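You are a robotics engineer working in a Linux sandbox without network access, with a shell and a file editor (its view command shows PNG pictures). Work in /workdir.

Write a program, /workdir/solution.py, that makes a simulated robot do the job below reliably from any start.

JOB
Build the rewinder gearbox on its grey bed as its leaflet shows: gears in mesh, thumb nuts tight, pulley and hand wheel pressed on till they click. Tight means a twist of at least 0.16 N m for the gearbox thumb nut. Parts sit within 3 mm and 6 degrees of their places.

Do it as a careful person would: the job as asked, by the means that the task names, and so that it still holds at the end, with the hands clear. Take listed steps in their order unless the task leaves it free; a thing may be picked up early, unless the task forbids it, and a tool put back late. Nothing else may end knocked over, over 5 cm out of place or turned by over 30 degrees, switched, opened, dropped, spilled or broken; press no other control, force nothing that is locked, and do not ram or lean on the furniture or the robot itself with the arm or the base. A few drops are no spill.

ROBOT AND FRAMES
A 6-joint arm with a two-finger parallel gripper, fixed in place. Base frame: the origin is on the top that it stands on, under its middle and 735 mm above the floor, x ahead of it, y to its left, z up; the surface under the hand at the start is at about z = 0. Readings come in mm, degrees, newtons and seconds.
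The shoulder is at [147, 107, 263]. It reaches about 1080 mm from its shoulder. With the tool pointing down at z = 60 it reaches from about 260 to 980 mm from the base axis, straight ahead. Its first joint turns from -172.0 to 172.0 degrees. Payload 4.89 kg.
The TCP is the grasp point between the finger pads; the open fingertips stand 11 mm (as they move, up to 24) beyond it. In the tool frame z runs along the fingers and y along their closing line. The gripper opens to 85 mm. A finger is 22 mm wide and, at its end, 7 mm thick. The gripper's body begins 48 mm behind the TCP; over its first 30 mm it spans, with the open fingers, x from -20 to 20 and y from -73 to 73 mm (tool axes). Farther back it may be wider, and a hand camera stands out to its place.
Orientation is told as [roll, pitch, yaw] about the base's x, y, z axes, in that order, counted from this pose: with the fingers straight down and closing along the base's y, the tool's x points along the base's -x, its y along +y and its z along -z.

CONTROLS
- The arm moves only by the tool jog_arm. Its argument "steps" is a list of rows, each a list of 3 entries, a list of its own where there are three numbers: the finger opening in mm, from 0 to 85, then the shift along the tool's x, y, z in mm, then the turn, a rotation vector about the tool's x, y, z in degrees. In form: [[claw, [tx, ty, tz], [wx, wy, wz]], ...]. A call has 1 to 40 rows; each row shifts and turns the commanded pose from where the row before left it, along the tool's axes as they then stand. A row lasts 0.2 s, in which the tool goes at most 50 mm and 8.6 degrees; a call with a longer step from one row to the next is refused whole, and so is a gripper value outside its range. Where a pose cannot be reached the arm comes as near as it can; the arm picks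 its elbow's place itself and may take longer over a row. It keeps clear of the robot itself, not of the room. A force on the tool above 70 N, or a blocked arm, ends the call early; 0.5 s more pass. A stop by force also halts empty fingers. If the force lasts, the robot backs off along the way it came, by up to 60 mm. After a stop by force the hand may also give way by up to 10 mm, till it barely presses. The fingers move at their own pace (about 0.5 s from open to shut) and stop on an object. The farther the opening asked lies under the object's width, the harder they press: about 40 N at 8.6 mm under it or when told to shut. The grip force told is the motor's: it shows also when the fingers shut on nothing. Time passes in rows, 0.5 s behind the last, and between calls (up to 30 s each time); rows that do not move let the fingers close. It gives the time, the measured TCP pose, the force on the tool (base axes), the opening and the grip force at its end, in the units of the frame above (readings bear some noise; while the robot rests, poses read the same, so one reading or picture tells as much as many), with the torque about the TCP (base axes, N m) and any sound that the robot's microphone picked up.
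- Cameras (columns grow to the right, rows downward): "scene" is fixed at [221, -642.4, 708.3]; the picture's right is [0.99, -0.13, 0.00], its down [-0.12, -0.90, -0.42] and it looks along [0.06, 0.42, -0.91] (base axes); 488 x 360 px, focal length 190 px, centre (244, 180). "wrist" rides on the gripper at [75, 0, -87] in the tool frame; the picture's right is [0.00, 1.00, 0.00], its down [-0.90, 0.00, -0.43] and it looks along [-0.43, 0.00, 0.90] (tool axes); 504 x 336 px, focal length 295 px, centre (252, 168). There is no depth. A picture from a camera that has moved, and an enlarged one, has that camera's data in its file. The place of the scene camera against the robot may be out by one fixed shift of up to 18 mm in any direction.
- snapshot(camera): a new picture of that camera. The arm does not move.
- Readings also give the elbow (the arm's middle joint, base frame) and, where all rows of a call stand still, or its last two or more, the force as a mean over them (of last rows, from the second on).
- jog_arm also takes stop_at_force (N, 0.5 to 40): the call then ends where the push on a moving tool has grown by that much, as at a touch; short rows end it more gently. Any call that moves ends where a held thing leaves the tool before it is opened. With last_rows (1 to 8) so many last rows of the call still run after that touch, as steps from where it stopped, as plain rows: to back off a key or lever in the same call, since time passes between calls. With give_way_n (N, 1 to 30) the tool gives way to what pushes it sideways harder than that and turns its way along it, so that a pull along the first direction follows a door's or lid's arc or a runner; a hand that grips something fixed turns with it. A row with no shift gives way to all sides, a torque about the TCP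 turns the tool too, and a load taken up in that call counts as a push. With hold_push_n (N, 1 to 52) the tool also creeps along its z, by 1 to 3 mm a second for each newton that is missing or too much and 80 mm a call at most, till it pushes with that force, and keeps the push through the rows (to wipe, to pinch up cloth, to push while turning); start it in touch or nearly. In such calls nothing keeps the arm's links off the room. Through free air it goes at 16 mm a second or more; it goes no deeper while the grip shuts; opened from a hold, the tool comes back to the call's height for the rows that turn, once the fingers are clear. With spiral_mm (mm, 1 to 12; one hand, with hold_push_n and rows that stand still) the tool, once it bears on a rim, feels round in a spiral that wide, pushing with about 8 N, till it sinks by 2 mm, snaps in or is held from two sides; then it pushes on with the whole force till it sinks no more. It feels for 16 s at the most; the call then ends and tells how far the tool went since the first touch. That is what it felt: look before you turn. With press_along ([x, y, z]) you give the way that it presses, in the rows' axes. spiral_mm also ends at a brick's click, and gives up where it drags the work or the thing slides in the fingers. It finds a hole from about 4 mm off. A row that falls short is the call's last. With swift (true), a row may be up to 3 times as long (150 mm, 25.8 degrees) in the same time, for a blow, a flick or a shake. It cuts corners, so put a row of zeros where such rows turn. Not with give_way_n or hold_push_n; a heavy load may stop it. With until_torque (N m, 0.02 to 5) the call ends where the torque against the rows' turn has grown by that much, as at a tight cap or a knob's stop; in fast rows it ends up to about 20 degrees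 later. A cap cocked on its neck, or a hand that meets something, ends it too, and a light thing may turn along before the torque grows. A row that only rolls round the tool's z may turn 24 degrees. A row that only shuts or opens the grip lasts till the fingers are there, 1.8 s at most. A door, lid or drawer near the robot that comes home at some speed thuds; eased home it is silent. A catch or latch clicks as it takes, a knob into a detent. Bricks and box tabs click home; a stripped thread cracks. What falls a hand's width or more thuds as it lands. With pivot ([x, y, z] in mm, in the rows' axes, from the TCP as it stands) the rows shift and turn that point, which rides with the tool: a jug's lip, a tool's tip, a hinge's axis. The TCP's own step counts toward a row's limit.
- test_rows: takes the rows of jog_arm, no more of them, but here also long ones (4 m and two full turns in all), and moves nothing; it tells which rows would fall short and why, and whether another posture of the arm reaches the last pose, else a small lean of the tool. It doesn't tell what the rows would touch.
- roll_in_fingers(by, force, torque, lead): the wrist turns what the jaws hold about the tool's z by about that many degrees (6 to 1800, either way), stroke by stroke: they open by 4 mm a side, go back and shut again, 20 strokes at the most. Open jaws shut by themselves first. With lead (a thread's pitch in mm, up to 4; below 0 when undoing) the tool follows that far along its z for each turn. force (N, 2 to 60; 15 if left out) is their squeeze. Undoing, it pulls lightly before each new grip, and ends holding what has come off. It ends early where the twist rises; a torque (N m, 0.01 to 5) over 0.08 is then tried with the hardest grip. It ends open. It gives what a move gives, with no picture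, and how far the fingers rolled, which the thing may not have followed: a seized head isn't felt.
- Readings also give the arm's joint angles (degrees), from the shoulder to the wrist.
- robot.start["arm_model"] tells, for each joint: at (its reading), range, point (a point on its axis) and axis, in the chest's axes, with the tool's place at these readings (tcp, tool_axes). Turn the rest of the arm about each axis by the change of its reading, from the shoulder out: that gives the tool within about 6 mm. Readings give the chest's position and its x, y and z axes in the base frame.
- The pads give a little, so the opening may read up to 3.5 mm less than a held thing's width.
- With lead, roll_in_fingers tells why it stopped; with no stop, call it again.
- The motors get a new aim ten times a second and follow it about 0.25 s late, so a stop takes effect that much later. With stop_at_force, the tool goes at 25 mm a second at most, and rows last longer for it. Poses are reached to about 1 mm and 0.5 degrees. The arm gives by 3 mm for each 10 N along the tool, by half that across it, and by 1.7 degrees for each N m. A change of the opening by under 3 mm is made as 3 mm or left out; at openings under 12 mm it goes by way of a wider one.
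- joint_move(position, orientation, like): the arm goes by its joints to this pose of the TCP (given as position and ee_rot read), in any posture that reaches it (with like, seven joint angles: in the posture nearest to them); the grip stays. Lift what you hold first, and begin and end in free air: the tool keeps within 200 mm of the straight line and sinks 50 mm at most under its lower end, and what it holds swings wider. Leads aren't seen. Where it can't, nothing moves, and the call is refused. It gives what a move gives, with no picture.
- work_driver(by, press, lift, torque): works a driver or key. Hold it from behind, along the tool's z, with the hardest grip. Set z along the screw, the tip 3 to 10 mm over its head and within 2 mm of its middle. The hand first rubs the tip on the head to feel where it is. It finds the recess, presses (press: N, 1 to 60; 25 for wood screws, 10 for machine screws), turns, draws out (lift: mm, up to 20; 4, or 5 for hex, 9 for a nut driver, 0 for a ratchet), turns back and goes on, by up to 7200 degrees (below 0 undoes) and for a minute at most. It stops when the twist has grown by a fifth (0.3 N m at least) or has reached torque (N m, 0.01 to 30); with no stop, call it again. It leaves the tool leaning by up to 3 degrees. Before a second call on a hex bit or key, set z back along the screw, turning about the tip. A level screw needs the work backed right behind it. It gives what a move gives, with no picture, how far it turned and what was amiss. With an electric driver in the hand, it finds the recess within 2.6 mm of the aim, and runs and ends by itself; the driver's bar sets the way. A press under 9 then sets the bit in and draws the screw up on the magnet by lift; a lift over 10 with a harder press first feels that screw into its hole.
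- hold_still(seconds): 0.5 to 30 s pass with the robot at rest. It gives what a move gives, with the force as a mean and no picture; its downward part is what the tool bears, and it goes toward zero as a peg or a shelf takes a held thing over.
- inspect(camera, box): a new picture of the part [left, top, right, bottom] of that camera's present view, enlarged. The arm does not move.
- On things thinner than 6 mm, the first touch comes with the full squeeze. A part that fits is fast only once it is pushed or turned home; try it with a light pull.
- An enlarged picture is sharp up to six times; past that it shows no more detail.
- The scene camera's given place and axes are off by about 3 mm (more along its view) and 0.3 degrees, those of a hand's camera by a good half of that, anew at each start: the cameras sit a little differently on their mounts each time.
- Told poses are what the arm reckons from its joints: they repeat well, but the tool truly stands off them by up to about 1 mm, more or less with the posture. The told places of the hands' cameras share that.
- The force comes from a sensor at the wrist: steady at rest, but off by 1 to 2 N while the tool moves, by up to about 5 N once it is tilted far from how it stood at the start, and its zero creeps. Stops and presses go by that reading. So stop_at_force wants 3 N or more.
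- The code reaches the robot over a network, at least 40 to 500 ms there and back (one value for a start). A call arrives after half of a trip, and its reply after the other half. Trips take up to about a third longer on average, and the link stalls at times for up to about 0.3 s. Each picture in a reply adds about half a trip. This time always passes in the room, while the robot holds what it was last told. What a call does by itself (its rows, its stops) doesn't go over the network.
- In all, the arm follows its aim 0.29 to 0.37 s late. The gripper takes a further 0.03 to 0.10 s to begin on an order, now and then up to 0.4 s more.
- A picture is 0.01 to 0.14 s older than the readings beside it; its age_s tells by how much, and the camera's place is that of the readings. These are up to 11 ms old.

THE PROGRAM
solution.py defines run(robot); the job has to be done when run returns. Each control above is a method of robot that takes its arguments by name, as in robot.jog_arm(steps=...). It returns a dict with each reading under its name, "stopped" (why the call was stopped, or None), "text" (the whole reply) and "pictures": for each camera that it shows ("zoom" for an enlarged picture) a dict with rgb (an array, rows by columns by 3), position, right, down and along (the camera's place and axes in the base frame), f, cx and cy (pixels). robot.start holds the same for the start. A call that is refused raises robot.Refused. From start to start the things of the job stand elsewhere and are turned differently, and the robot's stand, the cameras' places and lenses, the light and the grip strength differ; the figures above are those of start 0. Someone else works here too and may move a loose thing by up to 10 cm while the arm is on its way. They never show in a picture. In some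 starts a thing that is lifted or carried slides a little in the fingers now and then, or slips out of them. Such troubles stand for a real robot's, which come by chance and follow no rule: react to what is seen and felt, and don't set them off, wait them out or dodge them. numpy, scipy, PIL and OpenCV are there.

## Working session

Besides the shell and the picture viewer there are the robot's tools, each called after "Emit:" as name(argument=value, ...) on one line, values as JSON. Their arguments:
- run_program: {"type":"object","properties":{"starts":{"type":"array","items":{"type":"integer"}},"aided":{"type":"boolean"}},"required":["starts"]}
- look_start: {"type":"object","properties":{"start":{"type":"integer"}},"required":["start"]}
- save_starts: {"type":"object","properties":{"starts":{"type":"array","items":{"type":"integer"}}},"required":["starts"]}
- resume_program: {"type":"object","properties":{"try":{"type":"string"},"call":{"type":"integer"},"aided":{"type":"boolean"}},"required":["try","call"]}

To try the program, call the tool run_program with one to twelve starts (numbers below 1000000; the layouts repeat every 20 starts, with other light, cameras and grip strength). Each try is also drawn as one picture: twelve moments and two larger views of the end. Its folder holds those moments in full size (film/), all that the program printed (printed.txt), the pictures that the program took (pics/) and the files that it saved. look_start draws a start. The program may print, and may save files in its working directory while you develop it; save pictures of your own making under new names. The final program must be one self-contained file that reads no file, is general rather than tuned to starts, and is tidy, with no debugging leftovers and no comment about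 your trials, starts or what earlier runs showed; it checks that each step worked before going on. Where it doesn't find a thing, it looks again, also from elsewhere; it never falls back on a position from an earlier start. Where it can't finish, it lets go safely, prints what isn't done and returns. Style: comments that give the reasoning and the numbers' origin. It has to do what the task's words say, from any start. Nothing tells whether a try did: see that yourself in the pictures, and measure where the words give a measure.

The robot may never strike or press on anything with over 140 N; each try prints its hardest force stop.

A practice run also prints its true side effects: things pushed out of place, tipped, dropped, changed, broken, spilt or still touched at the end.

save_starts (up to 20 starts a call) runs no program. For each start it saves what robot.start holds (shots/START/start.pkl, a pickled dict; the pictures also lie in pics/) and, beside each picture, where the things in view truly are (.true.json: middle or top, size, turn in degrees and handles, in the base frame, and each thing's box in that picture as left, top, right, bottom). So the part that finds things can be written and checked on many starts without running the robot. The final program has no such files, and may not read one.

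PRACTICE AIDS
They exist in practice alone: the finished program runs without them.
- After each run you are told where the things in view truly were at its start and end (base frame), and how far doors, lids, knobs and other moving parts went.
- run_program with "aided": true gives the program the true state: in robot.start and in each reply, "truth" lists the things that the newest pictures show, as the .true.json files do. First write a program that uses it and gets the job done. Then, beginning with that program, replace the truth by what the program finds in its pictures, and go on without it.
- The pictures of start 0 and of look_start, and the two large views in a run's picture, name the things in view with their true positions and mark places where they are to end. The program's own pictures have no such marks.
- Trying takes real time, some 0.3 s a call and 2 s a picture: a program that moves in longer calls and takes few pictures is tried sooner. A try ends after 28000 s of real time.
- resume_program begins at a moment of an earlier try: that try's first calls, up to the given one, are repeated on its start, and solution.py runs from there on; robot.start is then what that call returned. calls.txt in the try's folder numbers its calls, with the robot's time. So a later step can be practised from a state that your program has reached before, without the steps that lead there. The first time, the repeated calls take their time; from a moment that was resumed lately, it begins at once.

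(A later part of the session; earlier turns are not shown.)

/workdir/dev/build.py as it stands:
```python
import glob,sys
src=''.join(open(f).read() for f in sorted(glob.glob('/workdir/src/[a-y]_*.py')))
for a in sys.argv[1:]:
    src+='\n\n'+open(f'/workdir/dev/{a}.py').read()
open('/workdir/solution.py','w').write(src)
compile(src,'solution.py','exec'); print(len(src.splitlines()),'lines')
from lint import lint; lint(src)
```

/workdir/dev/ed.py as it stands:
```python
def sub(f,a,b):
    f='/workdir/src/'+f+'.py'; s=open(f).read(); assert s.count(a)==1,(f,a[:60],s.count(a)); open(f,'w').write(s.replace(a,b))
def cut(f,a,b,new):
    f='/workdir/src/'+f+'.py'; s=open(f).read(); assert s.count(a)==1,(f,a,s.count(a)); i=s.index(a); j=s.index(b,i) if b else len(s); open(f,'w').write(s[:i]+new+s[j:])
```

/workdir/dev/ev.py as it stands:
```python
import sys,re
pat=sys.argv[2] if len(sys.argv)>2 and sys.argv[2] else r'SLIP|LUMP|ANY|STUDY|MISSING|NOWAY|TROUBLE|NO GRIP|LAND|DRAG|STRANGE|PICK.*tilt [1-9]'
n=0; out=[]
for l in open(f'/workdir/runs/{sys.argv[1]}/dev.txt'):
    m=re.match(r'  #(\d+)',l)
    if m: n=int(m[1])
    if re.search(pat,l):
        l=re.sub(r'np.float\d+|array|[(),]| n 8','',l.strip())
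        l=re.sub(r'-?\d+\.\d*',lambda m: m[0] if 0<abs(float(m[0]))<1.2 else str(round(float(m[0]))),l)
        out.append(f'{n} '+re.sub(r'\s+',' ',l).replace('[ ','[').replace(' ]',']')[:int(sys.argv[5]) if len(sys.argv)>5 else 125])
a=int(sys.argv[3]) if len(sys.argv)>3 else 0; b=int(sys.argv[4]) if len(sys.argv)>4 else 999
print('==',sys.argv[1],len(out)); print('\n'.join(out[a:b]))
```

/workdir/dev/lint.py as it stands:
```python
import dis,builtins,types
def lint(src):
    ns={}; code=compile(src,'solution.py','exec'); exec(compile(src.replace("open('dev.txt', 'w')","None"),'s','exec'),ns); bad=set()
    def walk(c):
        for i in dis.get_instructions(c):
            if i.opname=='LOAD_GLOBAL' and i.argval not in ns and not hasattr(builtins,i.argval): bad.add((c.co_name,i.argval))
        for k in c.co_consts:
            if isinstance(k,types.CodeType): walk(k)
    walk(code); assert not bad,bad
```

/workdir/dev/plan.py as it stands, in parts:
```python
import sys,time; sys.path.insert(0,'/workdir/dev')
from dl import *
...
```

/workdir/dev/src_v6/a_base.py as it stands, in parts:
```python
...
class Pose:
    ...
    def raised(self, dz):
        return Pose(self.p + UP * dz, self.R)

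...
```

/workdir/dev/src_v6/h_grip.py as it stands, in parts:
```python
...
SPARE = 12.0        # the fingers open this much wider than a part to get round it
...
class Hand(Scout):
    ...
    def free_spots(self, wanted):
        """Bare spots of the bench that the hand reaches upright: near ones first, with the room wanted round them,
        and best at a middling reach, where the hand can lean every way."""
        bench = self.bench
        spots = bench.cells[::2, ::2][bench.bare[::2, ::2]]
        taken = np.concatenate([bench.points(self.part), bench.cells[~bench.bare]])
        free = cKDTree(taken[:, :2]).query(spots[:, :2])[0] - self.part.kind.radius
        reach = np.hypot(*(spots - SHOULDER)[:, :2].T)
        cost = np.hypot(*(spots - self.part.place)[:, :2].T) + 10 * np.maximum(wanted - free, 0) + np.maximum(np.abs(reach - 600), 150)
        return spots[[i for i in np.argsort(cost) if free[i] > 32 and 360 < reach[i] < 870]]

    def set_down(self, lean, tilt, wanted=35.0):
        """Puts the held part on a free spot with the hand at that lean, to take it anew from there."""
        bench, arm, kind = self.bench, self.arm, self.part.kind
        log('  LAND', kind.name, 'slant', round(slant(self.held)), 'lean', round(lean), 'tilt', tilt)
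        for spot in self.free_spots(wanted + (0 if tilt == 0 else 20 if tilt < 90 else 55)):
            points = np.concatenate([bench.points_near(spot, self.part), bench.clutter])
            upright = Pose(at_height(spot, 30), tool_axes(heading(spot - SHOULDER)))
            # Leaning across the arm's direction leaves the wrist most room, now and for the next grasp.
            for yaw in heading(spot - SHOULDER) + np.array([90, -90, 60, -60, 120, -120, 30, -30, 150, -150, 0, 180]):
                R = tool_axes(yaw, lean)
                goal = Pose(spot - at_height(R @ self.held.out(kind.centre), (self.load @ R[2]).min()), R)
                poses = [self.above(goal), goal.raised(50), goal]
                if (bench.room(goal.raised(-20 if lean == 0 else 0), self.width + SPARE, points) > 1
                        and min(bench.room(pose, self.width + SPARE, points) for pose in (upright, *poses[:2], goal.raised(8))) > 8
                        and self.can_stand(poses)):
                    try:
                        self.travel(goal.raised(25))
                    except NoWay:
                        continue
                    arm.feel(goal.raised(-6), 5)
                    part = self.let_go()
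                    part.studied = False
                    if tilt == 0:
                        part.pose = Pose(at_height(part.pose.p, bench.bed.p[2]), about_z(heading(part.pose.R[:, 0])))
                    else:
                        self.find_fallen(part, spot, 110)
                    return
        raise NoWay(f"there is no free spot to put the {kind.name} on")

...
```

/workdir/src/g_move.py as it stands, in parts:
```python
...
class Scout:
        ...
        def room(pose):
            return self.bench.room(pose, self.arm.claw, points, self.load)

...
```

```bash
cd /workdir && cat > /tmp/e1.py <<'E'
import sys; sys.path.insert(0,'/workdir/dev')
from ed import *
sub('h_grip','[0] - self.part.kind.radius\n','[0] - min(self.part.kind.radius, 60)      # the cover is long, not wide\n')
sub('h_grip','''                        and min(bench.room(pose, self.width + SPARE, points) for pose in (upright, *poses[:2], goal.raised(8))) > 8
''','''                        and bench.room(upright, self.width + SPARE, points) > 8
                        and min(bench.room(pose, self.width + SPARE, points, self.load) for pose in (*poses[:2], goal.raised(8))) > 8
''')
E
python /tmp/e1.py; cat dev/z_plan.py dev/z_slip.py dev/rec.py; cat dev/plan.py | head -60
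```

```text
XS = [[588.4, -253.0], [621.5, 171.6], [523.0, -65.3], [237.8, -543.8], [372.0, -456.1], [639.4, 39.8], [257.0, -578.3], [521.4, -305.6], [418.2, -129.6], [286.5, -406.3],
      [366.9, -409.0], [541.7, -0.4], [336.5, -401.7], [277.7, -449.4], [562.8, -264.2], [487.8, -393.4], [380.0, -363.3], [473.9, -31.2], [618.9, -65.0], [387.3, 487.2]]
def WHICH(start): return int(np.argmin([np.linalg.norm(np.array(start['position'][:2]) - k) for k in XS]))
SEED = 0
# steps: 0-3 shafts, 4-7 spacers, 8-11 gears, 12-13 pillars, 14 cover, 15-16 nuts, 17 pulley, 18 hand wheel
B, M = 'bed', 'mid'
PLAN = {2: (4, {0: M, 1: M, 2: M, 3: B}), 19: (4, {0: M, 1: B, 2: M, 3: M}), 3: (4, {0: B, 1: M, 2: B, 3: M}), 11: (4, {0: M, 1: M, 2: B, 3: B}),
        6: (8, {4: B, 5: B, 6: B, 7: B}), 4: (8, {4: B, 5: B, 6: B, 7: B}), 12: (12, {8: B, 9: B, 10: B, 11: B}), 7: (12, {8: B, 9: B, 10: B, 11: B}),
        10: (15, {12: B, 13: B, 14: B}), 14: (19, {14: B, 15: B, 17: B}), 18: (19, {16: B, 17: B, 18: B})}
def run(robot):
    robot = Rec(robot); job = Job(robot); arm = job.arm
    dice = np.random.default_rng(int(abs(robot.start['position'][0] * 10)) + SEED)
    last, drops = PLAN[WHICH(robot.start)]
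    drops = dict(drops); job.todo = job.todo[:last]; log('DROPS', drops)
    over = job.over; travel = job.travel
    def travel2(goal):
        i = last - len(job.todo)
        if job.part is not None and i in drops and getattr(job, 'final', False) and job.part.kind is STEPS[i].kind and apart(goal.p, job.bench.bed.p) < 150:
            mode = drops.pop(i); bed = job.bench.bed
            if mode == 'bed': spot = bed.out([STEPS[i].u + dice.uniform(-25, 25), dice.uniform(-30, 30), 0])
            else:
                for _ in range(50):
                    spot = bed.p + (arm.pose.p - bed.p) * dice.uniform(0.2, 0.9)
                    if not job.bench.over(PLATE, spot, 20): break
            travel(job.above(Pose(at_height(spot, 0), goal.R)))
            arm.claw = min(85, job.width + 8); arm.jog(arm.still(3)); raise Slipped('dev')
        return travel(goal)
    job.travel = travel2
    grip = job.grip
    def grip2(part, grasp):
        job.final = grasp.final
        return grip(part, grasp)
    job.grip = grip2
    try:
        job.build(); print('done')
    except Exception as e:
        print(repr(e)); log(traceback.format_exc())
    try: job.withdraw()
    except Exception as e:
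        print(repr(e)); log(traceback.format_exc())
    robot.save(mount=(job.eye.mount.p, job.eye.mount.R), wood=job.eye.wood, **(dict(bed=(job.bench.bed.p, job.bench.bed.R)) if job.bench else {}))
# ---- dev recorder
import pickle, sys, time, traceback
np.set_printoptions(precision=2, suppress=True, linewidth=170)
LOGF = open('dev.txt', 'w')
def log(*a):
    print(*a, file=LOGF, flush=True)
class Rec:
    def __init__(s, robot):
        s.r = robot; s.start = robot.start; s.Refused = robot.Refused; s.n = 0; s.last = robot.start; s.pics = []; s.tag = ''; s.truth = {}; s.notes = []
        s.seen = [robot.start.get('truth')]
        if 'wrist' not in (s.start.get('pictures') or {}): s.start = dict(s.start, pictures=robot.snapshot(camera='wrist')['pictures'])
    def __getattr__(s, name):
        f = getattr(s.r, name)
        def call(**k):
            r = f(**k); s.n += 1
            if 'position' in r:
                s.last = r
                o = {a: b for a, b in k.items() if a != 'steps'}
                log(f"  #{s.n} {name} {len(k.get('steps', []))}r {o or ''} t={r['clock']:.0f} p={r['position']} rot={r['ee_rot']} F={r['contact_force']} T={r['wrist_torque']} gap={r['finger_gap']}/{r['finger_force']} J={[round(a) for a in r['joint angles']]}", (r['stopped'] or '')[:90],
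                    *[f'{a}={r[a]}' for a in r if a not in ('stopped', 'text', 'clock', 'position', 'ee_rot', 'contact_force', 'wrist_torque', 'finger_gap', 'finger_force', 'joint angles', 'elbow', 'chest position', 'chest axes', 'pictures', 'truth', "joints allow a turn about the tool's z of")])
            for cam, p in (r.get('pictures') or {}).items():
                q = dict(p); q['rgb'] = cv2.imencode('.png', np.asarray(p['rgb'], np.uint8))[1]
                s.pics.append(dict(n=s.n, tag=s.tag, pic=q, pos=s.last['position'], gap=s.last['finger_gap'], truth=r.get('truth'), cam=cam))
                if r.get('truth'): s.seen.append(r['truth'])
                log(f'  #{s.n} {name} {s.tag}')
            return r
        return call
    def note(s, *a): s.notes.append((s.n, *[(k.p, k.R) if isinstance(k, Pose) else k for k in a]))
    def save(s, **extra):
        pickle.dump(dict(pics=s.pics, notes=s.notes, truth0=s.start.get('truth'), **extra), open('log.pkl', 'wb'))
NAMES = {'steel shaft': SHAFT, 'short gear spacer': SPACERS[0], 'medium gear spacer': SPACERS[1], 'long gear spacer': SPACERS[2], 'extra long gear spacer': SPACERS[3],
         'purple gear wheel': PURPLE, 'green gear wheel': GREEN, 'yellow gear wheel': YELLOW, 'orange gear wheel': ORANGE, 'cover pillar': PILLAR, 'gearbox cover': COVER,
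         'gearbox thumb nut': NUT, 'belt pulley': PULLEY, 'hand wheel': HAND_WHEEL}
def truth_of(job, kind, pose):
    bed = job.bench.bed
    if pose is None:
        return sorted({(tuple(t['centre']), t['tilt']) for T in job.robot.seen[-4:] for t in T or [] if NAMES.get(t['name']) is kind})
    return [((bed.R.T @ (t['centre'] - pose.p)).round().tolist(), t['tilt']) for t in job.robot.seen[-1] or [] if NAMES.get(t['name']) is kind and apart(t['centre'], pose.p) < 15]
def truth_near(job, kind, place):
    return sorted({(tuple(t['centre']), t['tilt']) for T in job.robot.seen[-3:] for t in T or [] if NAMES.get(t['name']) is kind and apart(t['centre'], place) < 60})
import sys,time; sys.path.insert(0,'/workdir/dev')
from dl import *
def log(*a): pass
def mkjob(s):
    d=surv(s); bed=Pose(at_height(d['bed'].p,0),d['bed'].R); V=[v for v in d['views'] if v.tag=='survey']
    if s==19: bed=bed@Pose([36,0,0])
    j=Job.__new__(Job); j.fallen=set(); j.eye=d['eye']; j.bench=Bench(bed); j.part=None; j.misses=[]
    class A: claw=85.; aim=pose=V[-1].tool
    j.arm=A(); j.can_stand=lambda p: True
    j.bench.add_leaflet(find_leaflet([j.hide_known(v) for v in V],bed)[1])
    j.take_stock(V,lambda p: apart(p, SHOULDER) < 1060 and (np.abs(bed.into(p)[:2]) < [620, 440]).all(),None); j.bench.map_clutter(V)
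    return j
def lean_of(t): return round(math.degrees(math.atan2(t.R[2,0],-t.R[2,2])))
def descr(j,part,g):
    held=g.tool.inverse()@g.pose; l,t=g.landing
    return f'l{lean_of(g.tool)} c{g.room:.0f} w{g.width}'+(f' n{len(g.way)}' if len(g.way)!=8 else '')+f' ->l{l:.0f} t{t:.0f}'
if __name__=='__main__':
  for s in map(int,sys.argv[1:]):
    j=mkjob(s); B=j.bench; out=f'{s}: n={len(B.parts)}'; t0=time.time()
    for st in STEPS:
        c=j.candidates(st.kind)
        if not c: out+=f' NONE {st.kind.name}'; continue
        part=c[0]
        try:
            g=GraspSearch(B,part,j.carrying_height(),j.can_stand).best()
            if not g.final or g.room<2 or len(g.way)!=8: out+=f' | {st.kind.name[:7]} r{apart(g.tool.p,SHOULDER):.0f} '+descr(j,part,g)
        except NoWay: out+=f' | FAIL {st.kind.name} {B.bed.into(part.pose.p)[:2].round()} r{apart(part.pose.p,SHOULDER):.0f}'
        part.fitted=True; part.pose=B.bed@Pose([st.u,0,st.seat])
    print(out,f't{time.time()-t0:.0f}',flush=True)
```

```bash
cd /workdir && cat > /tmp/e1.py <<'E'
s=open('dev/z_plan.py').read()
s=s[:s.index('PLAN =')]+'''PLAN = {2: (4, {0: M, 1: M, 2: M, 3: B}), 19: (4, {0: M, 1: B, 2: M, 3: M}), 3: (4, {0: B, 1: M, 2: B, 3: M}), 11: (4, {0: M, 1: M, 2: B, 3: B}),
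        6: (8, {4: B, 5: B, 6: B, 7: M}), 4: (8, {4: B, 5: M, 6: B, 7: B}), 8: (4, {0: M, 1: B, 2: M, 3: M}), 13: (4, {0: B, 1: M, 2: M, 3: B}),
        16: (4, {0: M, 1: M, 2: B, 3: M}), 10: (15, {14: M}), 18: (19, {17: B, 18: B})}
'''
open('dev/z_plan.py','w').write(s)
E
python /tmp/e1.py; python dev/build.py rec z_slip z_plan
```

```text
2326 lines
```

Emit:
run_program(starts=[2,19,3,11,6,4,8,13,16,10,18,9], aided=true)

```text
start 2: the program ran to its end; ended at 735 s after 509 calls; force stops 0; side effects: none; picture: runs/033_start2/film.png
truly, at the start (base frame, mm): steel shaft middle [323.0, -113.0, 40.0], turned -37.0 degrees; short gear spacer middle [460.0, -224.0, 4.0], turned -60.0 degrees; purple gear wheel middle [729.0, -635.0, 31.0], turned 55.0 degrees; steel shaft middle [350.0, -134.0, 40.0], turned -37.0 degrees; medium gear spacer middle [323.0, -358.0, 9.0], turned 126.0 degrees; green gear wheel middle [253.0, -395.0, 10.0], turned -52.0 degrees; steel shaft middle [378.0, -154.0, 40.0], turned -37.0 degrees; long gear spacer middle [290.0, -342.0, 14.0], turned 117.0 degrees; yellow gear wheel middle [863.0, -432.0, 10.0], turned 83.0 degrees; steel shaft middle [405.0, -174.0, 40.0], turned -37.0 degrees; extra long gear spacer middle [297.0, -272.0, 19.0], turned 68.0 degrees; orange gear wheel middle [257.0, -65.0, 16.0], turned 160.0 degrees; cover pillar middle [634.0, -576.0, 25.0], turned 93.0 degrees; cover pillar middle [569.0, -578.0, 25.0], turned 132.0 degrees; gearbox cover middle [429.0, -480.0, 4.0], turned -25.0 degrees; gearbox thumb nut middle [661.0, -708.0, 7.0], turned 101.0 degrees
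truly, at the end (base frame, mm): steel shaft middle [510.0, -362.0, 42.0], turned -34.0 degrees; purple gear wheel middle [729.0, -635.0, 31.0], turned 55.0 degrees; steel shaft middle [536.0, -387.0, 42.0], turned -122.0 degrees; medium gear spacer middle [323.0, -358.0, 9.0], turned 126.0 degrees; green gear wheel middle [253.0, -395.0, 10.0], turned -52.0 degrees; steel shaft middle [485.0, -336.0, 42.0], turned -50.0 degrees; long gear spacer middle [290.0, -342.0, 14.0], turned 117.0 degrees; yellow gear wheel middle [863.0, -432.0, 10.0], turned 83.0 degrees; steel shaft middle [561.0, -412.0, 42.0], turned 12.0 degrees; extra long gear spacer middle [297.0, -272.0, 19.0], turned 68.0 degrees; orange gear wheel middle [257.0, -65.0, 16.0], turned 160.0 degrees; cover pillar middle [634.0, -576.0, 25.0], turned 93.0 degrees; cover pillar middle [569.0, -578.0, 25.0], turned 132.0 degrees; gearbox cover middle [429.0, -480.0, 4.0], turned -25.0 degrees; gearbox thumb nut middle [661.0, -708.0, 7.0], turned 101.0 degrees; gearbox thumb nut middle [583.0, -290.0, 7.0], turned 50.0 degrees
done

start 19: the program ran to its end; ended at 993 s after 630 calls; force stops 0; side effects: none; picture: runs/033_start19/film.png
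truly, at the start (base frame, mm): purple gear wheel middle [856.0, 220.0, 31.0], turned 51.0 degrees; medium gear spacer middle [416.0, 289.0, 9.0], turned -17.0 degrees; green gear wheel middle [493.0, -39.0, 10.0], turned 7.0 degrees; steel shaft middle [309.0, 188.0, 40.0], turned -26.0 degrees; long gear spacer middle [533.0, 281.0, 14.0], turned -1.0 degrees; yellow gear wheel middle [942.0, 221.0, 10.0], turned -96.0 degrees; steel shaft middle [340.0, 173.0, 40.0], turned -26.0 degrees; extra long gear spacer middle [688.0, 48.0, 19.0], turned -4.0 degrees; orange gear wheel middle [256.0, 411.0, 16.0], turned 65.0 degrees; cover pillar middle [529.0, 26.0, 25.0], turned -169.0 degrees; cover pillar middle [627.0, 157.0, 25.0], turned -67.0 degrees; gearbox cover middle [529.0, 89.0, 4.0], turned 9.0 degrees; gearbox thumb nut middle [697.0, -45.0, 7.0], turned -106.0 degrees; gearbox thumb nut middle [528.0, 153.0, 7.0], turned 11.0 degrees; hand wheel middle [869.0, 37.0, 19.0], turned -149.0 degrees; gearbox leaflet middle [585.0, 451.0, 133.0], turned 0.0 degrees
truly, at the end (base frame, mm): steel shaft middle [603.0, 205.0, 42.0], turned -40.0 degrees; purple gear wheel middle [856.0, 220.0, 31.0], turned 51.0 degrees; steel shaft middle [639.0, 205.0, 42.0], turned -87.0 degrees; green gear wheel middle [493.0, -39.0, 10.0], turned 7.0 degrees; steel shaft middle [567.0, 205.0, 42.0], turned 9.0 degrees; long gear spacer middle [533.0, 281.0, 14.0], turned -1.0 degrees; yellow gear wheel middle [942.0, 221.0, 10.0], turned -96.0 degrees; steel shaft middle [531.0, 205.0, 42.0], turned -91.0 degrees; extra long gear spacer middle [688.0, 48.0, 19.0], turned -4.0 degrees; orange gear wheel middle [256.0, 411.0, 16.0], turned 65.0 degrees; cover pillar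 middle [529.0, 26.0, 25.0], turned -169.0 degrees; cover pillar middle [627.0, 157.0, 25.0], turned -67.0 degrees; gearbox cover middle [529.0, 89.0, 4.0], turned 9.0 degrees; gearbox thumb nut middle [697.0, -45.0, 7.0], turned -106.0 degrees; gearbox thumb nut middle [528.0, 153.0, 7.0], turned 11.0 degrees; belt pulley middle [891.0, 388.0, 7.0], turned -54.0 degrees
truly, parts that move: brown flat box lid flap turns from 90 (shut) to 0 (open) degrees: 0 at the start, 0 to 0 on the way, 0 at the end
done

start 3: the program ran to its end; ended at 1905 s after 998 calls; force stops 1, the hardest at 70 N; side effects: none; picture: runs/033_start3/film.png
truly, at the start (base frame, mm): purple gear wheel middle [689.0, -572.0, 31.0], turned -104.0 degrees; medium gear spacer middle [269.0, -234.0, 9.0], turned -1.0 degrees; green gear wheel middle [357.0, -392.0, 10.0], turned 61.0 degrees; yellow gear wheel middle [520.0, -616.0, 10.0], turned -57.0 degrees; steel shaft middle [462.0, -178.0, 40.0], turned -62.0 degrees; extra long gear spacer middle [581.0, -156.0, 19.0], turned 144.0 degrees; orange gear wheel middle [308.0, -67.0, 16.0], turned -45.0 degrees; cover pillar middle [785.0, -560.0, 25.0], turned -49.0 degrees; cover pillar middle [621.0, -183.0, 25.0], turned 34.0 degrees; gearbox cover middle [459.0, -321.0, 4.0], turned -49.0 degrees; gearbox thumb nut middle [440.0, -418.0, 7.0], turned 67.0 degrees; gearbox thumb nut middle [737.0, -335.0, 7.0], turned 66.0 degrees; belt pulley middle [752.0, -492.0, 7.0], turned 176.0 degrees; hand wheel middle [904.0, -365.0, 19.0], turned 118.0 degrees
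truly, at the end (base frame, mm): steel shaft middle [606.0, -317.0, 42.0], turned -157.0 degrees; short gear spacer middle [741.0, -397.0, 4.0], turned 22.0 degrees; purple gear wheel middle [689.0, -572.0, 31.0], turned -104.0 degrees; steel shaft middle [581.0, -291.0, 42.0], turned -157.0 degrees; green gear wheel middle [357.0, -392.0, 10.0], turned 61.0 degrees; steel shaft middle [555.0, -266.0, 42.0], turned -64.0 degrees; long gear spacer middle [626.0, -234.0, 14.0], turned -146.0 degrees; yellow gear wheel middle [520.0, -616.0, 10.0], turned -57.0 degrees; steel shaft middle [632.0, -342.0, 42.0], turned -60.0 degrees; cover pillar middle [785.0, -560.0, 25.0], turned -49.0 degrees; cover pillar middle [635.0, -185.0, 9.0], turned 132.0 degrees; gearbox cover middle [459.0, -321.0, 4.0], turned -49.0 degrees; gearbox thumb nut middle [440.0, -418.0, 7.0], turned 67.0 degrees; gearbox thumb nut middle [737.0, -335.0, 7.0], turned 66.0 degrees; belt pulley middle [752.0, -492.0, 7.0], turned 176.0 degrees; hand wheel middle [904.0, -365.0, 19.0], turned 118.0 degrees
done

start 11: the program ran to its end; ended at 754 s after 437 calls; force stops 0; side effects: none; picture: runs/033_start11/film.png
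truly, at the start (base frame, mm): steel shaft middle [504.0, 19.0, 40.0], turned -67.0 degrees; short gear spacer middle [315.0, -117.0, 4.0], turned -157.0 degrees; purple gear wheel middle [847.0, -347.0, 31.0], turned -25.0 degrees; steel shaft middle [517.0, -12.0, 40.0], turned -67.0 degrees; medium gear spacer middle [485.0, -103.0, 9.0], turned -34.0 degrees; green gear wheel middle [638.0, -325.0, 10.0], turned -36.0 degrees; steel shaft middle [530.0, -44.0, 40.0], turned -67.0 degrees; yellow gear wheel middle [776.0, -434.0, 10.0], turned -56.0 degrees; steel shaft middle [543.0, -75.0, 40.0], turned -67.0 degrees; extra long gear spacer middle [493.0, -219.0, 19.0], turned -54.0 degrees; orange gear wheel middle [284.0, -258.0, 16.0], turned 52.0 degrees; cover pillar middle [874.0, -424.0, 25.0], turned -49.0 degrees; gearbox cover middle [427.0, -281.0, 4.0], turned 137.0 degrees; gearbox thumb nut middle [559.0, -296.0, 7.0], turned -151.0 degrees; gearbox thumb nut middle [541.0, -413.0, 7.0], turned -97.0 degrees; belt pulley middle [608.0, -403.0, 7.0], turned -33.0 degrees
truly, at the end (base frame, mm): steel shaft middle [652.0, -220.0, 42.0], turned -69.0 degrees; short gear spacer middle [315.0, -117.0, 4.0], turned -157.0 degrees; purple gear wheel middle [847.0, -347.0, 31.0], turned -25.0 degrees; steel shaft middle [702.0, -271.0, 42.0], turned -69.0 degrees; medium gear spacer middle [485.0, -103.0, 9.0], turned -34.0 degrees; green gear wheel middle [638.0, -325.0, 10.0], turned -36.0 degrees; steel shaft middle [626.0, -195.0, 42.0], turned -69.0 degrees; long gear spacer middle [739.0, -198.0, 14.0], turned 108.0 degrees; yellow gear wheel middle [776.0, -434.0, 10.0], turned -56.0 degrees; steel shaft middle [677.0, -246.0, 42.0],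 turned -20.0 degrees; extra long gear spacer middle [493.0, -219.0, 19.0], turned -54.0 degrees; orange gear wheel middle [284.0, -258.0, 16.0], turned 52.0 degrees; cover pillar middle [933.0, -399.0, 25.0], turned -111.0 degrees; cover pillar middle [874.0, -424.0, 25.0], turned -49.0 degrees; gearbox cover middle [427.0, -281.0, 4.0], turned 137.0 degrees; gearbox thumb nut middle [559.0, -296.0, 7.0], turned -151.0 degrees
done

start 6: the program ran to its end; ended at 1379 s after 682 calls; force stops 0; side effects: none; picture: runs/033_start6/film.png
truly, at the start (base frame, mm): short gear spacer middle [366.0, -218.0, 4.0], turned 152.0 degrees; purple gear wheel middle [818.0, -258.0, 31.0], turned -54.0 degrees; green gear wheel middle [520.0, -194.0, 10.0], turned -113.0 degrees; long gear spacer middle [339.0, -181.0, 14.0], turned -31.0 degrees; yellow gear wheel middle [877.0, -522.0, 10.0], turned 55.0 degrees; extra long gear spacer middle [530.0, 128.0, 19.0], turned 9.0 degrees; orange gear wheel middle [574.0, 53.0, 16.0], turned 30.0 degrees; cover pillar middle [873.0, -381.0, 25.0], turned 157.0 degrees; cover pillar middle [838.0, -469.0, 25.0], turned -159.0 degrees; gearbox cover middle [559.0, -505.0, 4.0], turned 148.0 degrees; gearbox thumb nut middle [618.0, -83.0, 7.0], turned 129.0 degrees; gearbox thumb nut middle [578.0, -266.0, 7.0], turned 142.0 degrees; belt pulley middle [964.0, -397.0, 7.0], turned 7.0 degrees; hand wheel middle [653.0, -440.0, 19.0], turned -42.0 degrees
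truly, at the end (base frame, mm): steel shaft middle [702.0, -271.0, 42.0], turned -32.0 degrees; short gear spacer middle [626.0, -195.0, 26.0], turned 25.0 degrees; purple gear wheel middle [818.0, -258.0, 31.0], turned -54.0 degrees; steel shaft middle [677.0, -246.0, 42.0], turned -32.0 degrees; medium gear spacer middle [652.0, -221.0, 31.0], turned 123.0 degrees; green gear wheel middle [520.0, -194.0, 10.0], turned -113.0 degrees; steel shaft middle [651.0, -220.0, 42.0], turned -34.0 degrees; long gear spacer middle [677.0, -245.0, 36.0], turned 146.0 degrees; yellow gear wheel middle [877.0, -522.0, 10.0], turned 55.0 degrees; steel shaft middle [626.0, -195.0, 42.0], turned -34.0 degrees; extra long gear spacer middle [702.0, -271.0, 41.0], turned 173.0 degrees; orange gear wheel middle [574.0, 53.0, 16.0], turned 30.0 degrees; cover pillar middle [873.0, -381.0, 25.0], turned 157.0 degrees; cover pillar middle [838.0, -469.0, 25.0], turned -159.0 degrees; gearbox cover middle [559.0, -505.0, 4.0], turned 148.0 degrees; gearbox thumb nut middle [618.0, -83.0, 7.0], turned 129.0 degrees
done

start 4: the program ran to its end; ended at 1838 s after 847 calls; force stops 0; side effects: none; picture: runs/033_start4/film.png
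truly, at the start (base frame, mm): steel shaft middle [467.0, -139.0, 40.0], turned -30.0 degrees; short gear spacer middle [397.0, -296.0, 4.0], turned 121.0 degrees; purple gear wheel middle [819.0, -575.0, 31.0], turned 110.0 degrees; steel shaft middle [496.0, -156.0, 40.0], turned -30.0 degrees; medium gear spacer middle [445.0, -364.0, 9.0], turned 32.0 degrees; green gear wheel middle [326.0, -363.0, 10.0], turned 74.0 degrees; steel shaft middle [526.0, -173.0, 40.0], turned -30.0 degrees; long gear spacer middle [421.0, -175.0, 14.0], turned -73.0 degrees; yellow gear wheel middle [918.0, -399.0, 10.0], turned -114.0 degrees; steel shaft middle [555.0, -190.0, 40.0], turned -30.0 degrees; extra long gear spacer middle [237.0, -210.0, 19.0], turned -24.0 degrees; orange gear wheel middle [186.0, -168.0, 16.0], turned 123.0 degrees; cover pillar middle [704.0, -565.0, 25.0], turned 11.0 degrees; cover pillar middle [544.0, -498.0, 25.0], turned 138.0 degrees; gearbox cover middle [429.0, -536.0, 4.0], turned -8.0 degrees; gearbox thumb nut middle [608.0, -707.0, 7.0], turned 94.0 degrees
truly, at the end (base frame, mm): 
done

start 8: the program ran to its end; ended at 1692 s after 895 calls; force stops 0; side effects: none; picture: runs/033_start8/film.png
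truly, at the start (base frame, mm): steel shaft middle [396.0, -204.0, 40.0], turned -79.0 degrees; short gear spacer middle [237.0, -120.0, 4.0], turned 100.0 degrees; purple gear wheel middle [445.0, -598.0, 31.0], turned -114.0 degrees; steel shaft middle [403.0, -238.0, 40.0], turned -79.0 degrees; medium gear spacer middle [388.0, -397.0, 9.0], turned -69.0 degrees; green gear wheel middle [404.0, 7.0, 10.0], turned 136.0 degrees; steel shaft middle [409.0, -271.0, 40.0], turned -79.0 degrees; long gear spacer middle [294.0, -103.0, 14.0], turned -127.0 degrees; yellow gear wheel middle [742.0, -533.0, 10.0], turned -50.0 degrees; steel shaft middle [416.0, -304.0, 40.0], turned -79.0 degrees; extra long gear spacer middle [312.0, -322.0, 19.0], turned -166.0 degrees; orange gear wheel middle [242.0, -261.0, 16.0], turned -179.0 degrees; cover pillar middle [584.0, -220.0, 25.0], turned 65.0 degrees; cover pillar middle [661.0, -305.0, 25.0], turned 146.0 degrees; gearbox cover middle [443.0, -458.0, 4.0], turned 26.0 degrees; gearbox thumb nut middle [695.0, -467.0, 7.0], turned -112.0 degrees
truly, at the end (base frame, mm): steel shaft middle [571.0, -352.0, 42.0], turned -106.0 degrees; short gear spacer middle [237.0, -120.0, 4.0], turned 100.0 degrees; purple gear wheel middle [445.0, -598.0, 31.0], turned -114.0 degrees; steel shaft middle [546.0, -327.0, 42.0], turned -75.0 degrees; medium gear spacer middle [388.0, -397.0, 9.0], turned -69.0 degrees; green gear wheel middle [404.0, 7.0, 10.0], turned 136.0 degrees; steel shaft middle [597.0, -378.0, 42.0], turned 154.0 degrees; long gear spacer middle [294.0, -103.0, 14.0], turned -127.0 degrees; yellow gear wheel middle [742.0, -533.0, 10.0], turned -50.0 degrees; steel shaft middle [520.0, -301.0, 42.0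], turned -64.0 degrees; extra long gear spacer middle [312.0, -322.0, 19.0], turned -166.0 degrees; orange gear wheel middle [242.0, -261.0, 16.0], turned -179.0 degrees; cover pillar middle [615.0, -173.0, 25.0], turned 99.0 degrees; cover pillar middle [661.0, -305.0, 25.0], turned 146.0 degrees; gearbox cover middle [443.0, -458.0, 4.0], turned 26.0 degrees; gearbox thumb nut middle [695.0, -467.0, 7.0], turned -112.0 degrees
done

start 13: the program ran to its end; ended at 2076 s after 1240 calls; force stops 0; side effects: none; picture: runs/033_start13/film.png
truly, at the start (base frame, mm): short gear spacer middle [732.0, -203.0, 4.0], turned -80.0 degrees; purple gear wheel middle [835.0, -360.0, 31.0], turned -8.0 degrees; medium gear spacer middle [619.0, -77.0, 9.0], turned 116.0 degrees; green gear wheel middle [386.0, 90.0, 10.0], turned 14.0 degrees; yellow gear wheel middle [631.0, -398.0, 10.0], turned -175.0 degrees; steel shaft middle [599.0, -19.0, 40.0], turned -43.0 degrees; extra long gear spacer middle [527.0, -133.0, 19.0], turned 48.0 degrees; orange gear wheel middle [694.0, -133.0, 16.0], turned -31.0 degrees; cover pillar middle [611.0, -304.0, 25.0], turned -80.0 degrees; cover pillar middle [722.0, -446.0, 25.0], turned -58.0 degrees; gearbox cover middle [408.0, -224.0, 4.0], turned 173.0 degrees; gearbox thumb nut middle [474.0, -344.0, 7.0], turned 50.0 degrees; gearbox thumb nut middle [536.0, -432.0, 7.0], turned -115.0 degrees; belt pulley middle [882.0, -453.0, 7.0], turned -113.0 degrees; hand wheel middle [700.0, -520.0, 19.0], turned 78.0 degrees
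truly, at the end (base frame, mm): steel shaft middle [652.0, -221.0, 42.0], turned -45.0 degrees; short gear spacer middle [732.0, -203.0, 4.0], turned -80.0 degrees; purple gear wheel middle [835.0, -360.0, 31.0], turned -8.0 degrees; steel shaft middle [601.0, -90.0, 36.0], turned -34.0 degrees; medium gear spacer middle [619.0, -77.0, 9.0], turned 116.0 degrees; green gear wheel middle [386.0, 90.0, 10.0], turned 14.0 degrees; steel shaft middle [626.0, -195.0, 42.0], turned 76.0 degrees; long gear spacer middle [410.0, 18.0, 14.0], turned -95.0 degrees; yellow gear wheel middle [631.0, -398.0, 10.0], turned -175.0 degrees; steel shaft middle [677.0, -246.0, 42.0], turned -152.0 degrees; extra long gear spacer middle [527.0, -133.0, 19.0], turned 48.0 degrees; orange gear wheel middle [694.0, -133.0, 16.0], turned -31.0 degrees; cover pillar middle [611.0, -304.0, 25.0], turned -80.0 degrees; cover pillar middle [722.0, -446.0, 25.0], turned -58.0 degrees; gearbox cover middle [408.0, -224.0, 4.0], turned 173.0 degrees; gearbox thumb nut middle [474.0, -344.0, 7.0], turned 50.0 degrees
Unfinished('no shaft could be found and picked up')

start 16: the program ran to its end; ended at 1619 s after 1112 calls; force stops 0; side effects: none; picture: runs/033_start16/film.png
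truly, at the start (base frame, mm): short gear spacer middle [552.0, -175.0, 4.0], turned 173.0 degrees; purple gear wheel middle [233.0, -348.0, 31.0], turned 169.0 degrees; medium gear spacer middle [918.0, -59.0, 9.0], turned -172.0 degrees; green gear wheel middle [654.0, -398.0, 10.0], turned -1.0 degrees; steel shaft middle [786.0, -336.0, 40.0], turned -161.0 degrees; long gear spacer middle [503.0, -182.0, 14.0], turned -174.0 degrees; yellow gear wheel middle [460.0, -391.0, 10.0], turned -47.0 degrees; steel shaft middle [754.0, -347.0, 40.0], turned -161.0 degrees; extra long gear spacer middle [686.0, -167.0, 19.0], turned 87.0 degrees; orange gear wheel middle [964.0, -331.0, 16.0], turned -119.0 degrees; cover pillar middle [454.0, -210.0, 25.0], turned 44.0 degrees; cover pillar middle [590.0, -401.0, 25.0], turned 168.0 degrees; gearbox cover middle [646.0, -229.0, 4.0], turned 174.0 degrees; gearbox thumb nut middle [408.0, -131.0, 7.0], turned -161.0 degrees; gearbox thumb nut middle [290.0, -421.0, 7.0], turned -12.0 degrees; belt pulley middle [299.0, -182.0, 7.0], turned 179.0 degrees
truly, at the end (base frame, mm): steel shaft middle [619.0, -305.0, 42.0], turned 155.0 degrees; short gear spacer middle [552.0, -175.0, 4.0], turned 173.0 degrees; purple gear wheel middle [233.0, -348.0, 31.0], turned 169.0 degrees; steel shaft middle [583.0, -305.0, 42.0], turned -168.0 degrees; medium gear spacer middle [918.0, -59.0, 9.0], turned -172.0 degrees; green gear wheel middle [654.0, -398.0, 10.0], turned -1.0 degrees; steel shaft middle [546.0, -245.0, 12.0], turned 177.0 degrees; long gear spacer middle [503.0, -182.0, 14.0], turned -174.0 degrees; yellow gear wheel middle [460.0, -391.0, 10.0], turned -47.0 degrees; steel shaft middle [547.0, -305.0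, 42.0], turned -170.0 degrees; extra long gear spacer middle [686.0, -167.0, 19.0], turned 87.0 degrees; orange gear wheel middle [964.0, -331.0, 16.0], turned -119.0 degrees; cover pillar middle [454.0, -210.0, 25.0], turned 44.0 degrees; cover pillar middle [590.0, -401.0, 25.0], turned 168.0 degrees; gearbox cover middle [646.0, -229.0, 4.0], turned 174.0 degrees; gearbox thumb nut middle [408.0, -131.0, 7.0], turned -161.0 degrees
Unfinished('no shaft could be found and picked up')

start 10: the program ran to its end; ended at 771 s after 515 calls; force stops 0; side effects: none; picture: runs/033_start10/film.png
truly, at the start (base frame, mm): short gear spacer middle [529.0, -209.0, 4.0], turned -120.0 degrees; purple gear wheel middle [602.0, -359.0, 31.0], turned -103.0 degrees; medium gear spacer middle [369.0, -373.0, 9.0], turned 15.0 degrees; green gear wheel middle [451.0, -73.0, 10.0], turned -21.0 degrees; steel shaft middle [580.0, -11.0, 40.0], turned -32.0 degrees; yellow gear wheel middle [818.0, -456.0, 10.0], turned -93.0 degrees; steel shaft middle [608.0, -30.0, 40.0], turned -32.0 degrees; extra long gear spacer middle [353.0, -123.0, 19.0], turned -105.0 degrees; orange gear wheel middle [769.0, -201.0, 16.0], turned 98.0 degrees; cover pillar middle [516.0, -145.0, 25.0], turned 176.0 degrees; cover pillar middle [576.0, -289.0, 25.0], turned -62.0 degrees; gearbox cover middle [443.0, -252.0, 4.0], turned -40.0 degrees; gearbox thumb nut middle [535.0, -442.0, 7.0], turned 46.0 degrees; gearbox thumb nut middle [764.0, -553.0, 7.0], turned -168.0 degrees; belt pulley middle [869.0, -386.0, 7.0], turned -13.0 degrees; hand wheel middle [623.0, -614.0, 19.0], turned 110.0 degrees
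truly, at the end (base frame, mm): purple gear wheel middle [626.0, -195.0, 61.0], turned -95.0 degrees; steel shaft middle [677.0, -246.0, 42.0], turned -49.0 degrees; green gear wheel middle [652.0, -221.0, 50.0], turned -35.0 degrees; steel shaft middle [652.0, -221.0, 42.0], turned -53.0 degrees; yellow gear wheel middle [677.0, -246.0, 60.0], turned -79.0 degrees; steel shaft middle [626.0, -195.0, 42.0], turned -48.0 degrees; orange gear wheel middle [703.0, -272.0, 76.0], turned 93.0 degrees; cover pillar middle [594.0, -163.0, 47.0], turned 178.0 degrees; cover pillar middle [735.0, -304.0, 47.0], turned -61.0 degrees; gearbox cover middle [665.0, -234.0, 75.0], turned -45.0 degrees; gearbox thumb nut middle [535.0, -442.0, 7.0], turned 46.0 degrees; gearbox thumb nut middle [764.0, -553.0, 7.0], turned -168.0 degrees; belt pulley middle [869.0, -386.0, 7.0], turned -13.0 degrees; hand wheel middle [623.0, -614.0, 19.0], turned 110.0 degrees; gearbox leaflet middle [834.0, -38.0, 133.0], turned -46.0 degrees; shaft rack middle [565.0, -2.0, 10.0], turned -32.0 degrees
done

start 18: the program ran to its end; ended at 1430 s after 752 calls; force stops 0; side effects: none; picture: runs/033_start18/film.png
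truly, at the start (base frame, mm): steel shaft middle [443.0, -108.0, 40.0], turned -44.0 degrees; purple gear wheel middle [636.0, -277.0, 31.0], turned 111.0 degrees; medium gear spacer middle [329.0, -322.0, 9.0], turned -101.0 degrees; green gear wheel middle [342.0, -40.0, 10.0], turned -152.0 degrees; long gear spacer middle [542.0, -512.0, 14.0], turned -110.0 degrees; yellow gear wheel middle [800.0, -621.0, 10.0], turned 110.0 degrees; steel shaft middle [516.0, -179.0, 40.0], turned -44.0 degrees; extra long gear spacer middle [550.0, -207.0, 19.0], turned 37.0 degrees; orange gear wheel middle [499.0, -423.0, 16.0], turned 100.0 degrees; cover pillar middle [774.0, -420.0, 25.0], turned 105.0 degrees; cover pillar middle [512.0, -606.0, 25.0], turned -167.0 degrees; gearbox cover middle [351.0, -415.0, 4.0], turned 59.0 degrees; gearbox thumb nut middle [416.0, -549.0, 7.0], turned -120.0 degrees; gearbox thumb nut middle [473.0, -507.0, 7.0], turned 64.0 degrees; belt pulley middle [664.0, -776.0, 7.0], turned 134.0 degrees; hand wheel middle [642.0, -566.0, 19.0], turned 141.0 degrees
truly, at the end (base frame, mm): purple gear wheel middle [520.0, -301.0, 61.0], turned 98.0 degrees; steel shaft middle [571.0, -352.0, 42.0], turned -54.0 degrees; green gear wheel middle [545.0, -326.0, 50.0], turned -161.0 degrees; steel shaft middle [545.0, -326.0, 42.0], turned -55.0 degrees; yellow gear wheel middle [571.0, -352.0, 60.0], turned -149.0 degrees; orange gear wheel middle [596.0, -378.0, 76.0], turned 110.0 degrees; cover pillar middle [629.0, -410.0, 47.0], turned -145.0 degrees; gearbox cover middle [558.0, -339.0, 75.0], turned 135.0 degrees; gearbox thumb nut middle [629.0, -410.0, 86.0], turned -106.0 degrees; belt pulley middle [520.0, -301.0, 88.0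], turned -174.0 degrees; hand wheel middle [596.0, -378.0, 100.0], turned 151.0 degrees; shaft rack middle [479.0, -144.0, 10.0], turned -44.0 degrees; gearbox leaflet middle [745.0, -168.0, 133.0], turned -46.0 degrees
done

start 9: the program crashed; ended at 0 s after 0 calls; force stops 0; side effects: none; picture: runs/033_start9/film.png
truly, at the start (base frame, mm): short gear spacer middle [676.0, -351.0, 4.0], turned -166.0 degrees; purple gear wheel middle [271.0, -292.0, 31.0], turned -29.0 degrees; medium gear spacer middle [834.0, -115.0, 9.0], turned -34.0 degrees; green gear wheel middle [676.0, -61.0, 10.0], turned 55.0 degrees; steel shaft middle [806.0, -363.0, 40.0], turned 176.0 degrees; long gear spacer middle [822.0, -460.0, 14.0], turned -32.0 degrees; yellow gear wheel middle [415.0, -380.0, 10.0], turned -120.0 degrees; steel shaft middle [772.0, -361.0, 40.0], turned 176.0 degrees; orange gear wheel middle [790.0, -237.0, 16.0], turned -5.0 degrees; cover pillar middle [627.0, -403.0, 25.0], turned 118.0 degrees; cover pillar middle [294.0, -518.0, 25.0], turned 105.0 degrees; gearbox cover middle [397.0, -28.0, 4.0], turned 152.0 degrees; gearbox thumb nut middle [544.0, -400.0, 7.0], turned -56.0 degrees; belt pulley middle [198.0, -139.0, 7.0], turned 131.0 degrees; hand wheel middle [175.0, -216.0, 19.0], turned -64.0 degrees; gearbox leaflet middle [547.0, -544.0, 133.0], turned 180.0 degrees
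truly, at the end (base frame, mm): short gear spacer middle [676.0, -351.0, 4.0], turned -166.0 degrees; purple gear wheel middle [271.0, -292.0, 31.0], turned -29.0 degrees; medium gear spacer middle [834.0, -115.0, 9.0], turned -34.0 degrees; green gear wheel middle [676.0, -61.0, 10.0], turned 55.0 degrees; steel shaft middle [806.0, -363.0, 40.0], turned 176.0 degrees; long gear spacer middle [822.0, -460.0, 14.0], turned -32.0 degrees; yellow gear wheel middle [415.0, -380.0, 10.0], turned -120.0 degrees; steel shaft middle [772.0, -361.0, 40.0], turned 176.0 degrees; orange gear wheel middle [790.0, -237.0, 16.0], turned -5.0 degrees; cover pillar middle [627.0, -403.0, 25.0], turned 118.0 degrees; cover pillar middle [294.0, -518.0, 25.0], turned 105.0 degrees; gearbox cover middle [397.0, -28.0, 4.0], turned 152.0 degrees; gearbox thumb nut middle [544.0, -400.0, 7.0], turned -56.0 degrees; belt pulley middle [198.0, -139.0, 7.0], turned 131.0 degrees; hand wheel middle [175.0, -216.0, 19.0], turned -64.0 degrees; gearbox leaflet middle [547.0, -544.0, 133.0], turned 180.0 degrees
Traceback (most recent call last):
  File "solution.py", line 2287, in run
    last, drops = PLAN[WHICH(robot.start)]
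                  ~~~~^^^^^^^^^^^^^^^^^^^^
KeyError: 9
```

```bash
cd /workdir && for s in 13 16; do echo "== $s"; python dev/ev.py 033_start$s 'SLIP|LUMP|ANY|STANDS|STUDY|MISSING|NOWAY|TROUBLE|NO GRIP|LAND|DRAG|STRANGE|PICK|AFTER' 0 99999 170 | tail -62; done
```

```text
== 13
601 PICK shaft [600 -91 36] tilt 0 lean 0 yaw -20 room 21 w 8
608 MISSING
619 STANDS [600 -91 -0.41] 0.51
638 PICK shaft [598 -18 40] tilt 0 lean 0 yaw -13 room 14 w 8
645 MISSING
656 STANDS [600 -91 -0.41] 0.54
675 PICK shaft [572 2 40] tilt 0 lean 0 yaw -14 room 14 w 8
682 MISSING
690 STANDS [600 -91 -0.41] 0.68
690 PICK shaft [547 27 40] tilt 0 lean 0 yaw -12 room 14 w 8
697 MISSING
705 STANDS [600 -91 -0.41] 0.6
705 PICK shaft [524 50 40] tilt 0 lean 0 yaw -13 room 14 w 8
712 MISSING
720 PICK shaft [596 -17 40] tilt 0 lean 0 yaw -13 room 14 w 8
727 MISSING
738 STANDS [599 -93 -0.41] 0.56
758 PICK shaft [573 2 40] tilt 0 lean 0 yaw -14 room 14 w 8
765 MISSING
773 STANDS [600 -91 -0.41] 0.72
773 PICK shaft [600 -91 36] tilt 0 lean 0 yaw -20 room 21 w 8
780 MISSING
791 STANDS [600 -91 -0.41] 0.58
810 PICK shaft [546 28 40] tilt 0 lean 0 yaw -12 room 14 w 8
818 MISSING
826 STANDS [600 -91 -0.41] 0.55
826 PICK shaft [523 50 40] tilt 0 lean 0 yaw -13 room 14 w 8
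833 MISSING
878 STANDS [600 -91 -0.41] 0.73
897 PICK shaft [600 -91 36] tilt 0 lean 0 yaw -20 room 21 w 8
905 MISSING
916 STANDS [600 -91 -0.41] 0.47
936 PICK shaft [598 -19 40] tilt 0 lean 0 yaw -13 room 14 w 8
943 MISSING
954 STANDS [599 -93 -0.41] 0.56
973 PICK shaft [573 3 40] tilt 0 lean 0 yaw -13 room 14 w 8
980 MISSING
988 STANDS [600 -91 -0.41] 0.62
988 PICK shaft [547 28 40] tilt 0 lean 0 yaw -13 room 14 w 8
995 MISSING
1003 STANDS [600 -91 -0.41] 0.57
1003 PICK shaft [522 51 40] tilt 0 lean 0 yaw -13 room 14 w 8
1010 MISSING
1018 PICK shaft [597 -18 40] tilt 0 lean 0 yaw -13 room 14 w 8
1026 MISSING
1037 STANDS [600 -91 -0.41] 0.58
1058 PICK shaft [573 4 40] tilt 0 lean 0 yaw -13 room 14 w 8
1065 MISSING
1073 STANDS [600 -91 -0.41] 0.72
1073 PICK shaft [600 -91 36] tilt 0 lean 0 yaw -20 room 21 w 8
1080 MISSING
1091 STANDS [600 -91 -0.41] 0.49
1110 PICK shaft [547 27 40] tilt 0 lean 0 yaw -12 room 14 w 8
1118 MISSING
1126 STANDS [599 -90 -0.41] 0.52
1126 PICK shaft [522 51 40] tilt 0 lean 0 yaw -13 room 14 w 8
1133 MISSING
1180 STANDS [600 -91 -0.41] 0.71
1180 STANDS [1005 -473 -0.41] 0.48
1199 PICK shaft [600 -91 36] tilt 0 lean 0 yaw -20 room 21 w 8
1207 MISSING
1218 STANDS [600 -91 -0.41] 0.56
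== 16
629 STUDY shaft 3 [0.28 0.53] [8 -278 4] free 0.57 [8 -278 4] 86 []
629 NOWAY
629 PICK shaft [784 -335 40] tilt 0 lean 0 yaw -23 room 10 w 8
650 MISSING
661 PICK shaft [751 -346 40] tilt 0 lean 0 yaw -23 room 10 w 8
668 MISSING
698 LUMP shaft 6 [546 -265 13] [546 -245 12 88 547 -305 42 0 583 -305 42 0]
698 LUMP shaft 6 [590 -278 9] [546 -245 12 88 547 -305 42 0 583 -305 42 0 619 -305 42 0]
708 ANY 0.42 [578 -279 8] 90
708 PICK shaft [852 -315 40] tilt 0 lean 0 yaw -22 room 10 w 8
716 MISSING
732 STUDY shaft 1 [0.19 0.44] [-33 -278 4] free 0.48 [-34 -278 4] 94 []
732 MISSING
812 STANDS [92 -391 0.42] 0.49
812 PICK shaft [542 -261 36] tilt 0 lean 0 yaw -40 room 17 w 8
819 MISSING
848 LUMP shaft 6 [546 -266 13] [546 -245 12 88 547 -305 42 0 583 -305 42 0]
848 LUMP shaft 6 [590 -279 8] [546 -245 12 88 547 -305 42 0 583 -305 42 0 619 -305 42 0]
858 ANY 0.43 [577 -279 7] 90
858 PICK shaft [92 -391 36] tilt 0 lean 0 yaw -170 room 24 w 8
860 NOWAY
860 PICK shaft [62 -435 36] tilt 0 lean 0 yaw -150 room 30 w 8
881 STRANGE
891 STANDS [88 -387 0.42] 0.44
891 STANDS [30 -409 0.42] 0.47
891 STANDS [-16 -409 0.42] 0.52
891 STANDS [12 -437 0.42] 0.42
891 STANDS [30 -439 0.42] 0.47
891 STANDS [-16 -439 0.42] 0.46
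891 NOWAY
891 PICK shaft [30 -439 36] tilt 0 lean -3 yaw 148 room 8 w 8
912 NOWAY
912 PICK shaft [30 -409 36] tilt 0 lean 6 yaw -82 room 10 w 8
941 MISSING
952 STANDS [88 -387 0.42] 0.44
952 STANDS [32 -409 0.42] 0.44
952 STANDS [-16 -409 0.42] 0.53
952 STANDS [12 -437 0.42] 0.42
952 STANDS [-16 -437 0.42] 0.47
952 STANDS [30 -439 0.42] 0.49
952 NOWAY
952 PICK shaft [12 -437 36] tilt 0 lean -19 yaw -179 room 10 w 8
970 MISSING
1002 STANDS [90 -387 0.42] 0.45
1002 STANDS [30 -409 0.42] 0.5
1002 STANDS [-16 -409 0.42] 0.52
1002 STANDS [30 -437 0.42] 0.46
1002 STANDS [-16 -439 0.42] 0.42
1002 PICK shaft [820 -324 40] tilt 0 lean 0 yaw -24 room 10 w 8
1011 MISSING
1022 PICK shaft [783 -335 40] tilt 0 lean 0 yaw -25 room 10 w 8
1029 MISSING
1040 PICK shaft [750 -345 40] tilt 0 lean 0 yaw -22 room 10 w 8
1047 MISSING
1077 LUMP shaft 6 [546 -266 12] [546 -245 12 88 547 -305 42 0 583 -305 42 0]
1077 LUMP shaft 6 [591 -279 8] [546 -245 12 88 547 -305 42 0 583 -305 42 0 619 -305 42 0]
1087 ANY 0.38 [591 -280 7] 90
1087 PICK shaft [30 -409 36] tilt 0 lean 6 yaw -83 room 10 w 8
1099 STRANGE
1109 STANDS [84 -387 0.42] 0.42
1109 STANDS [30 -409 0.42] 0.46
1109 STANDS [-16 -409 0.42] 0.51
```

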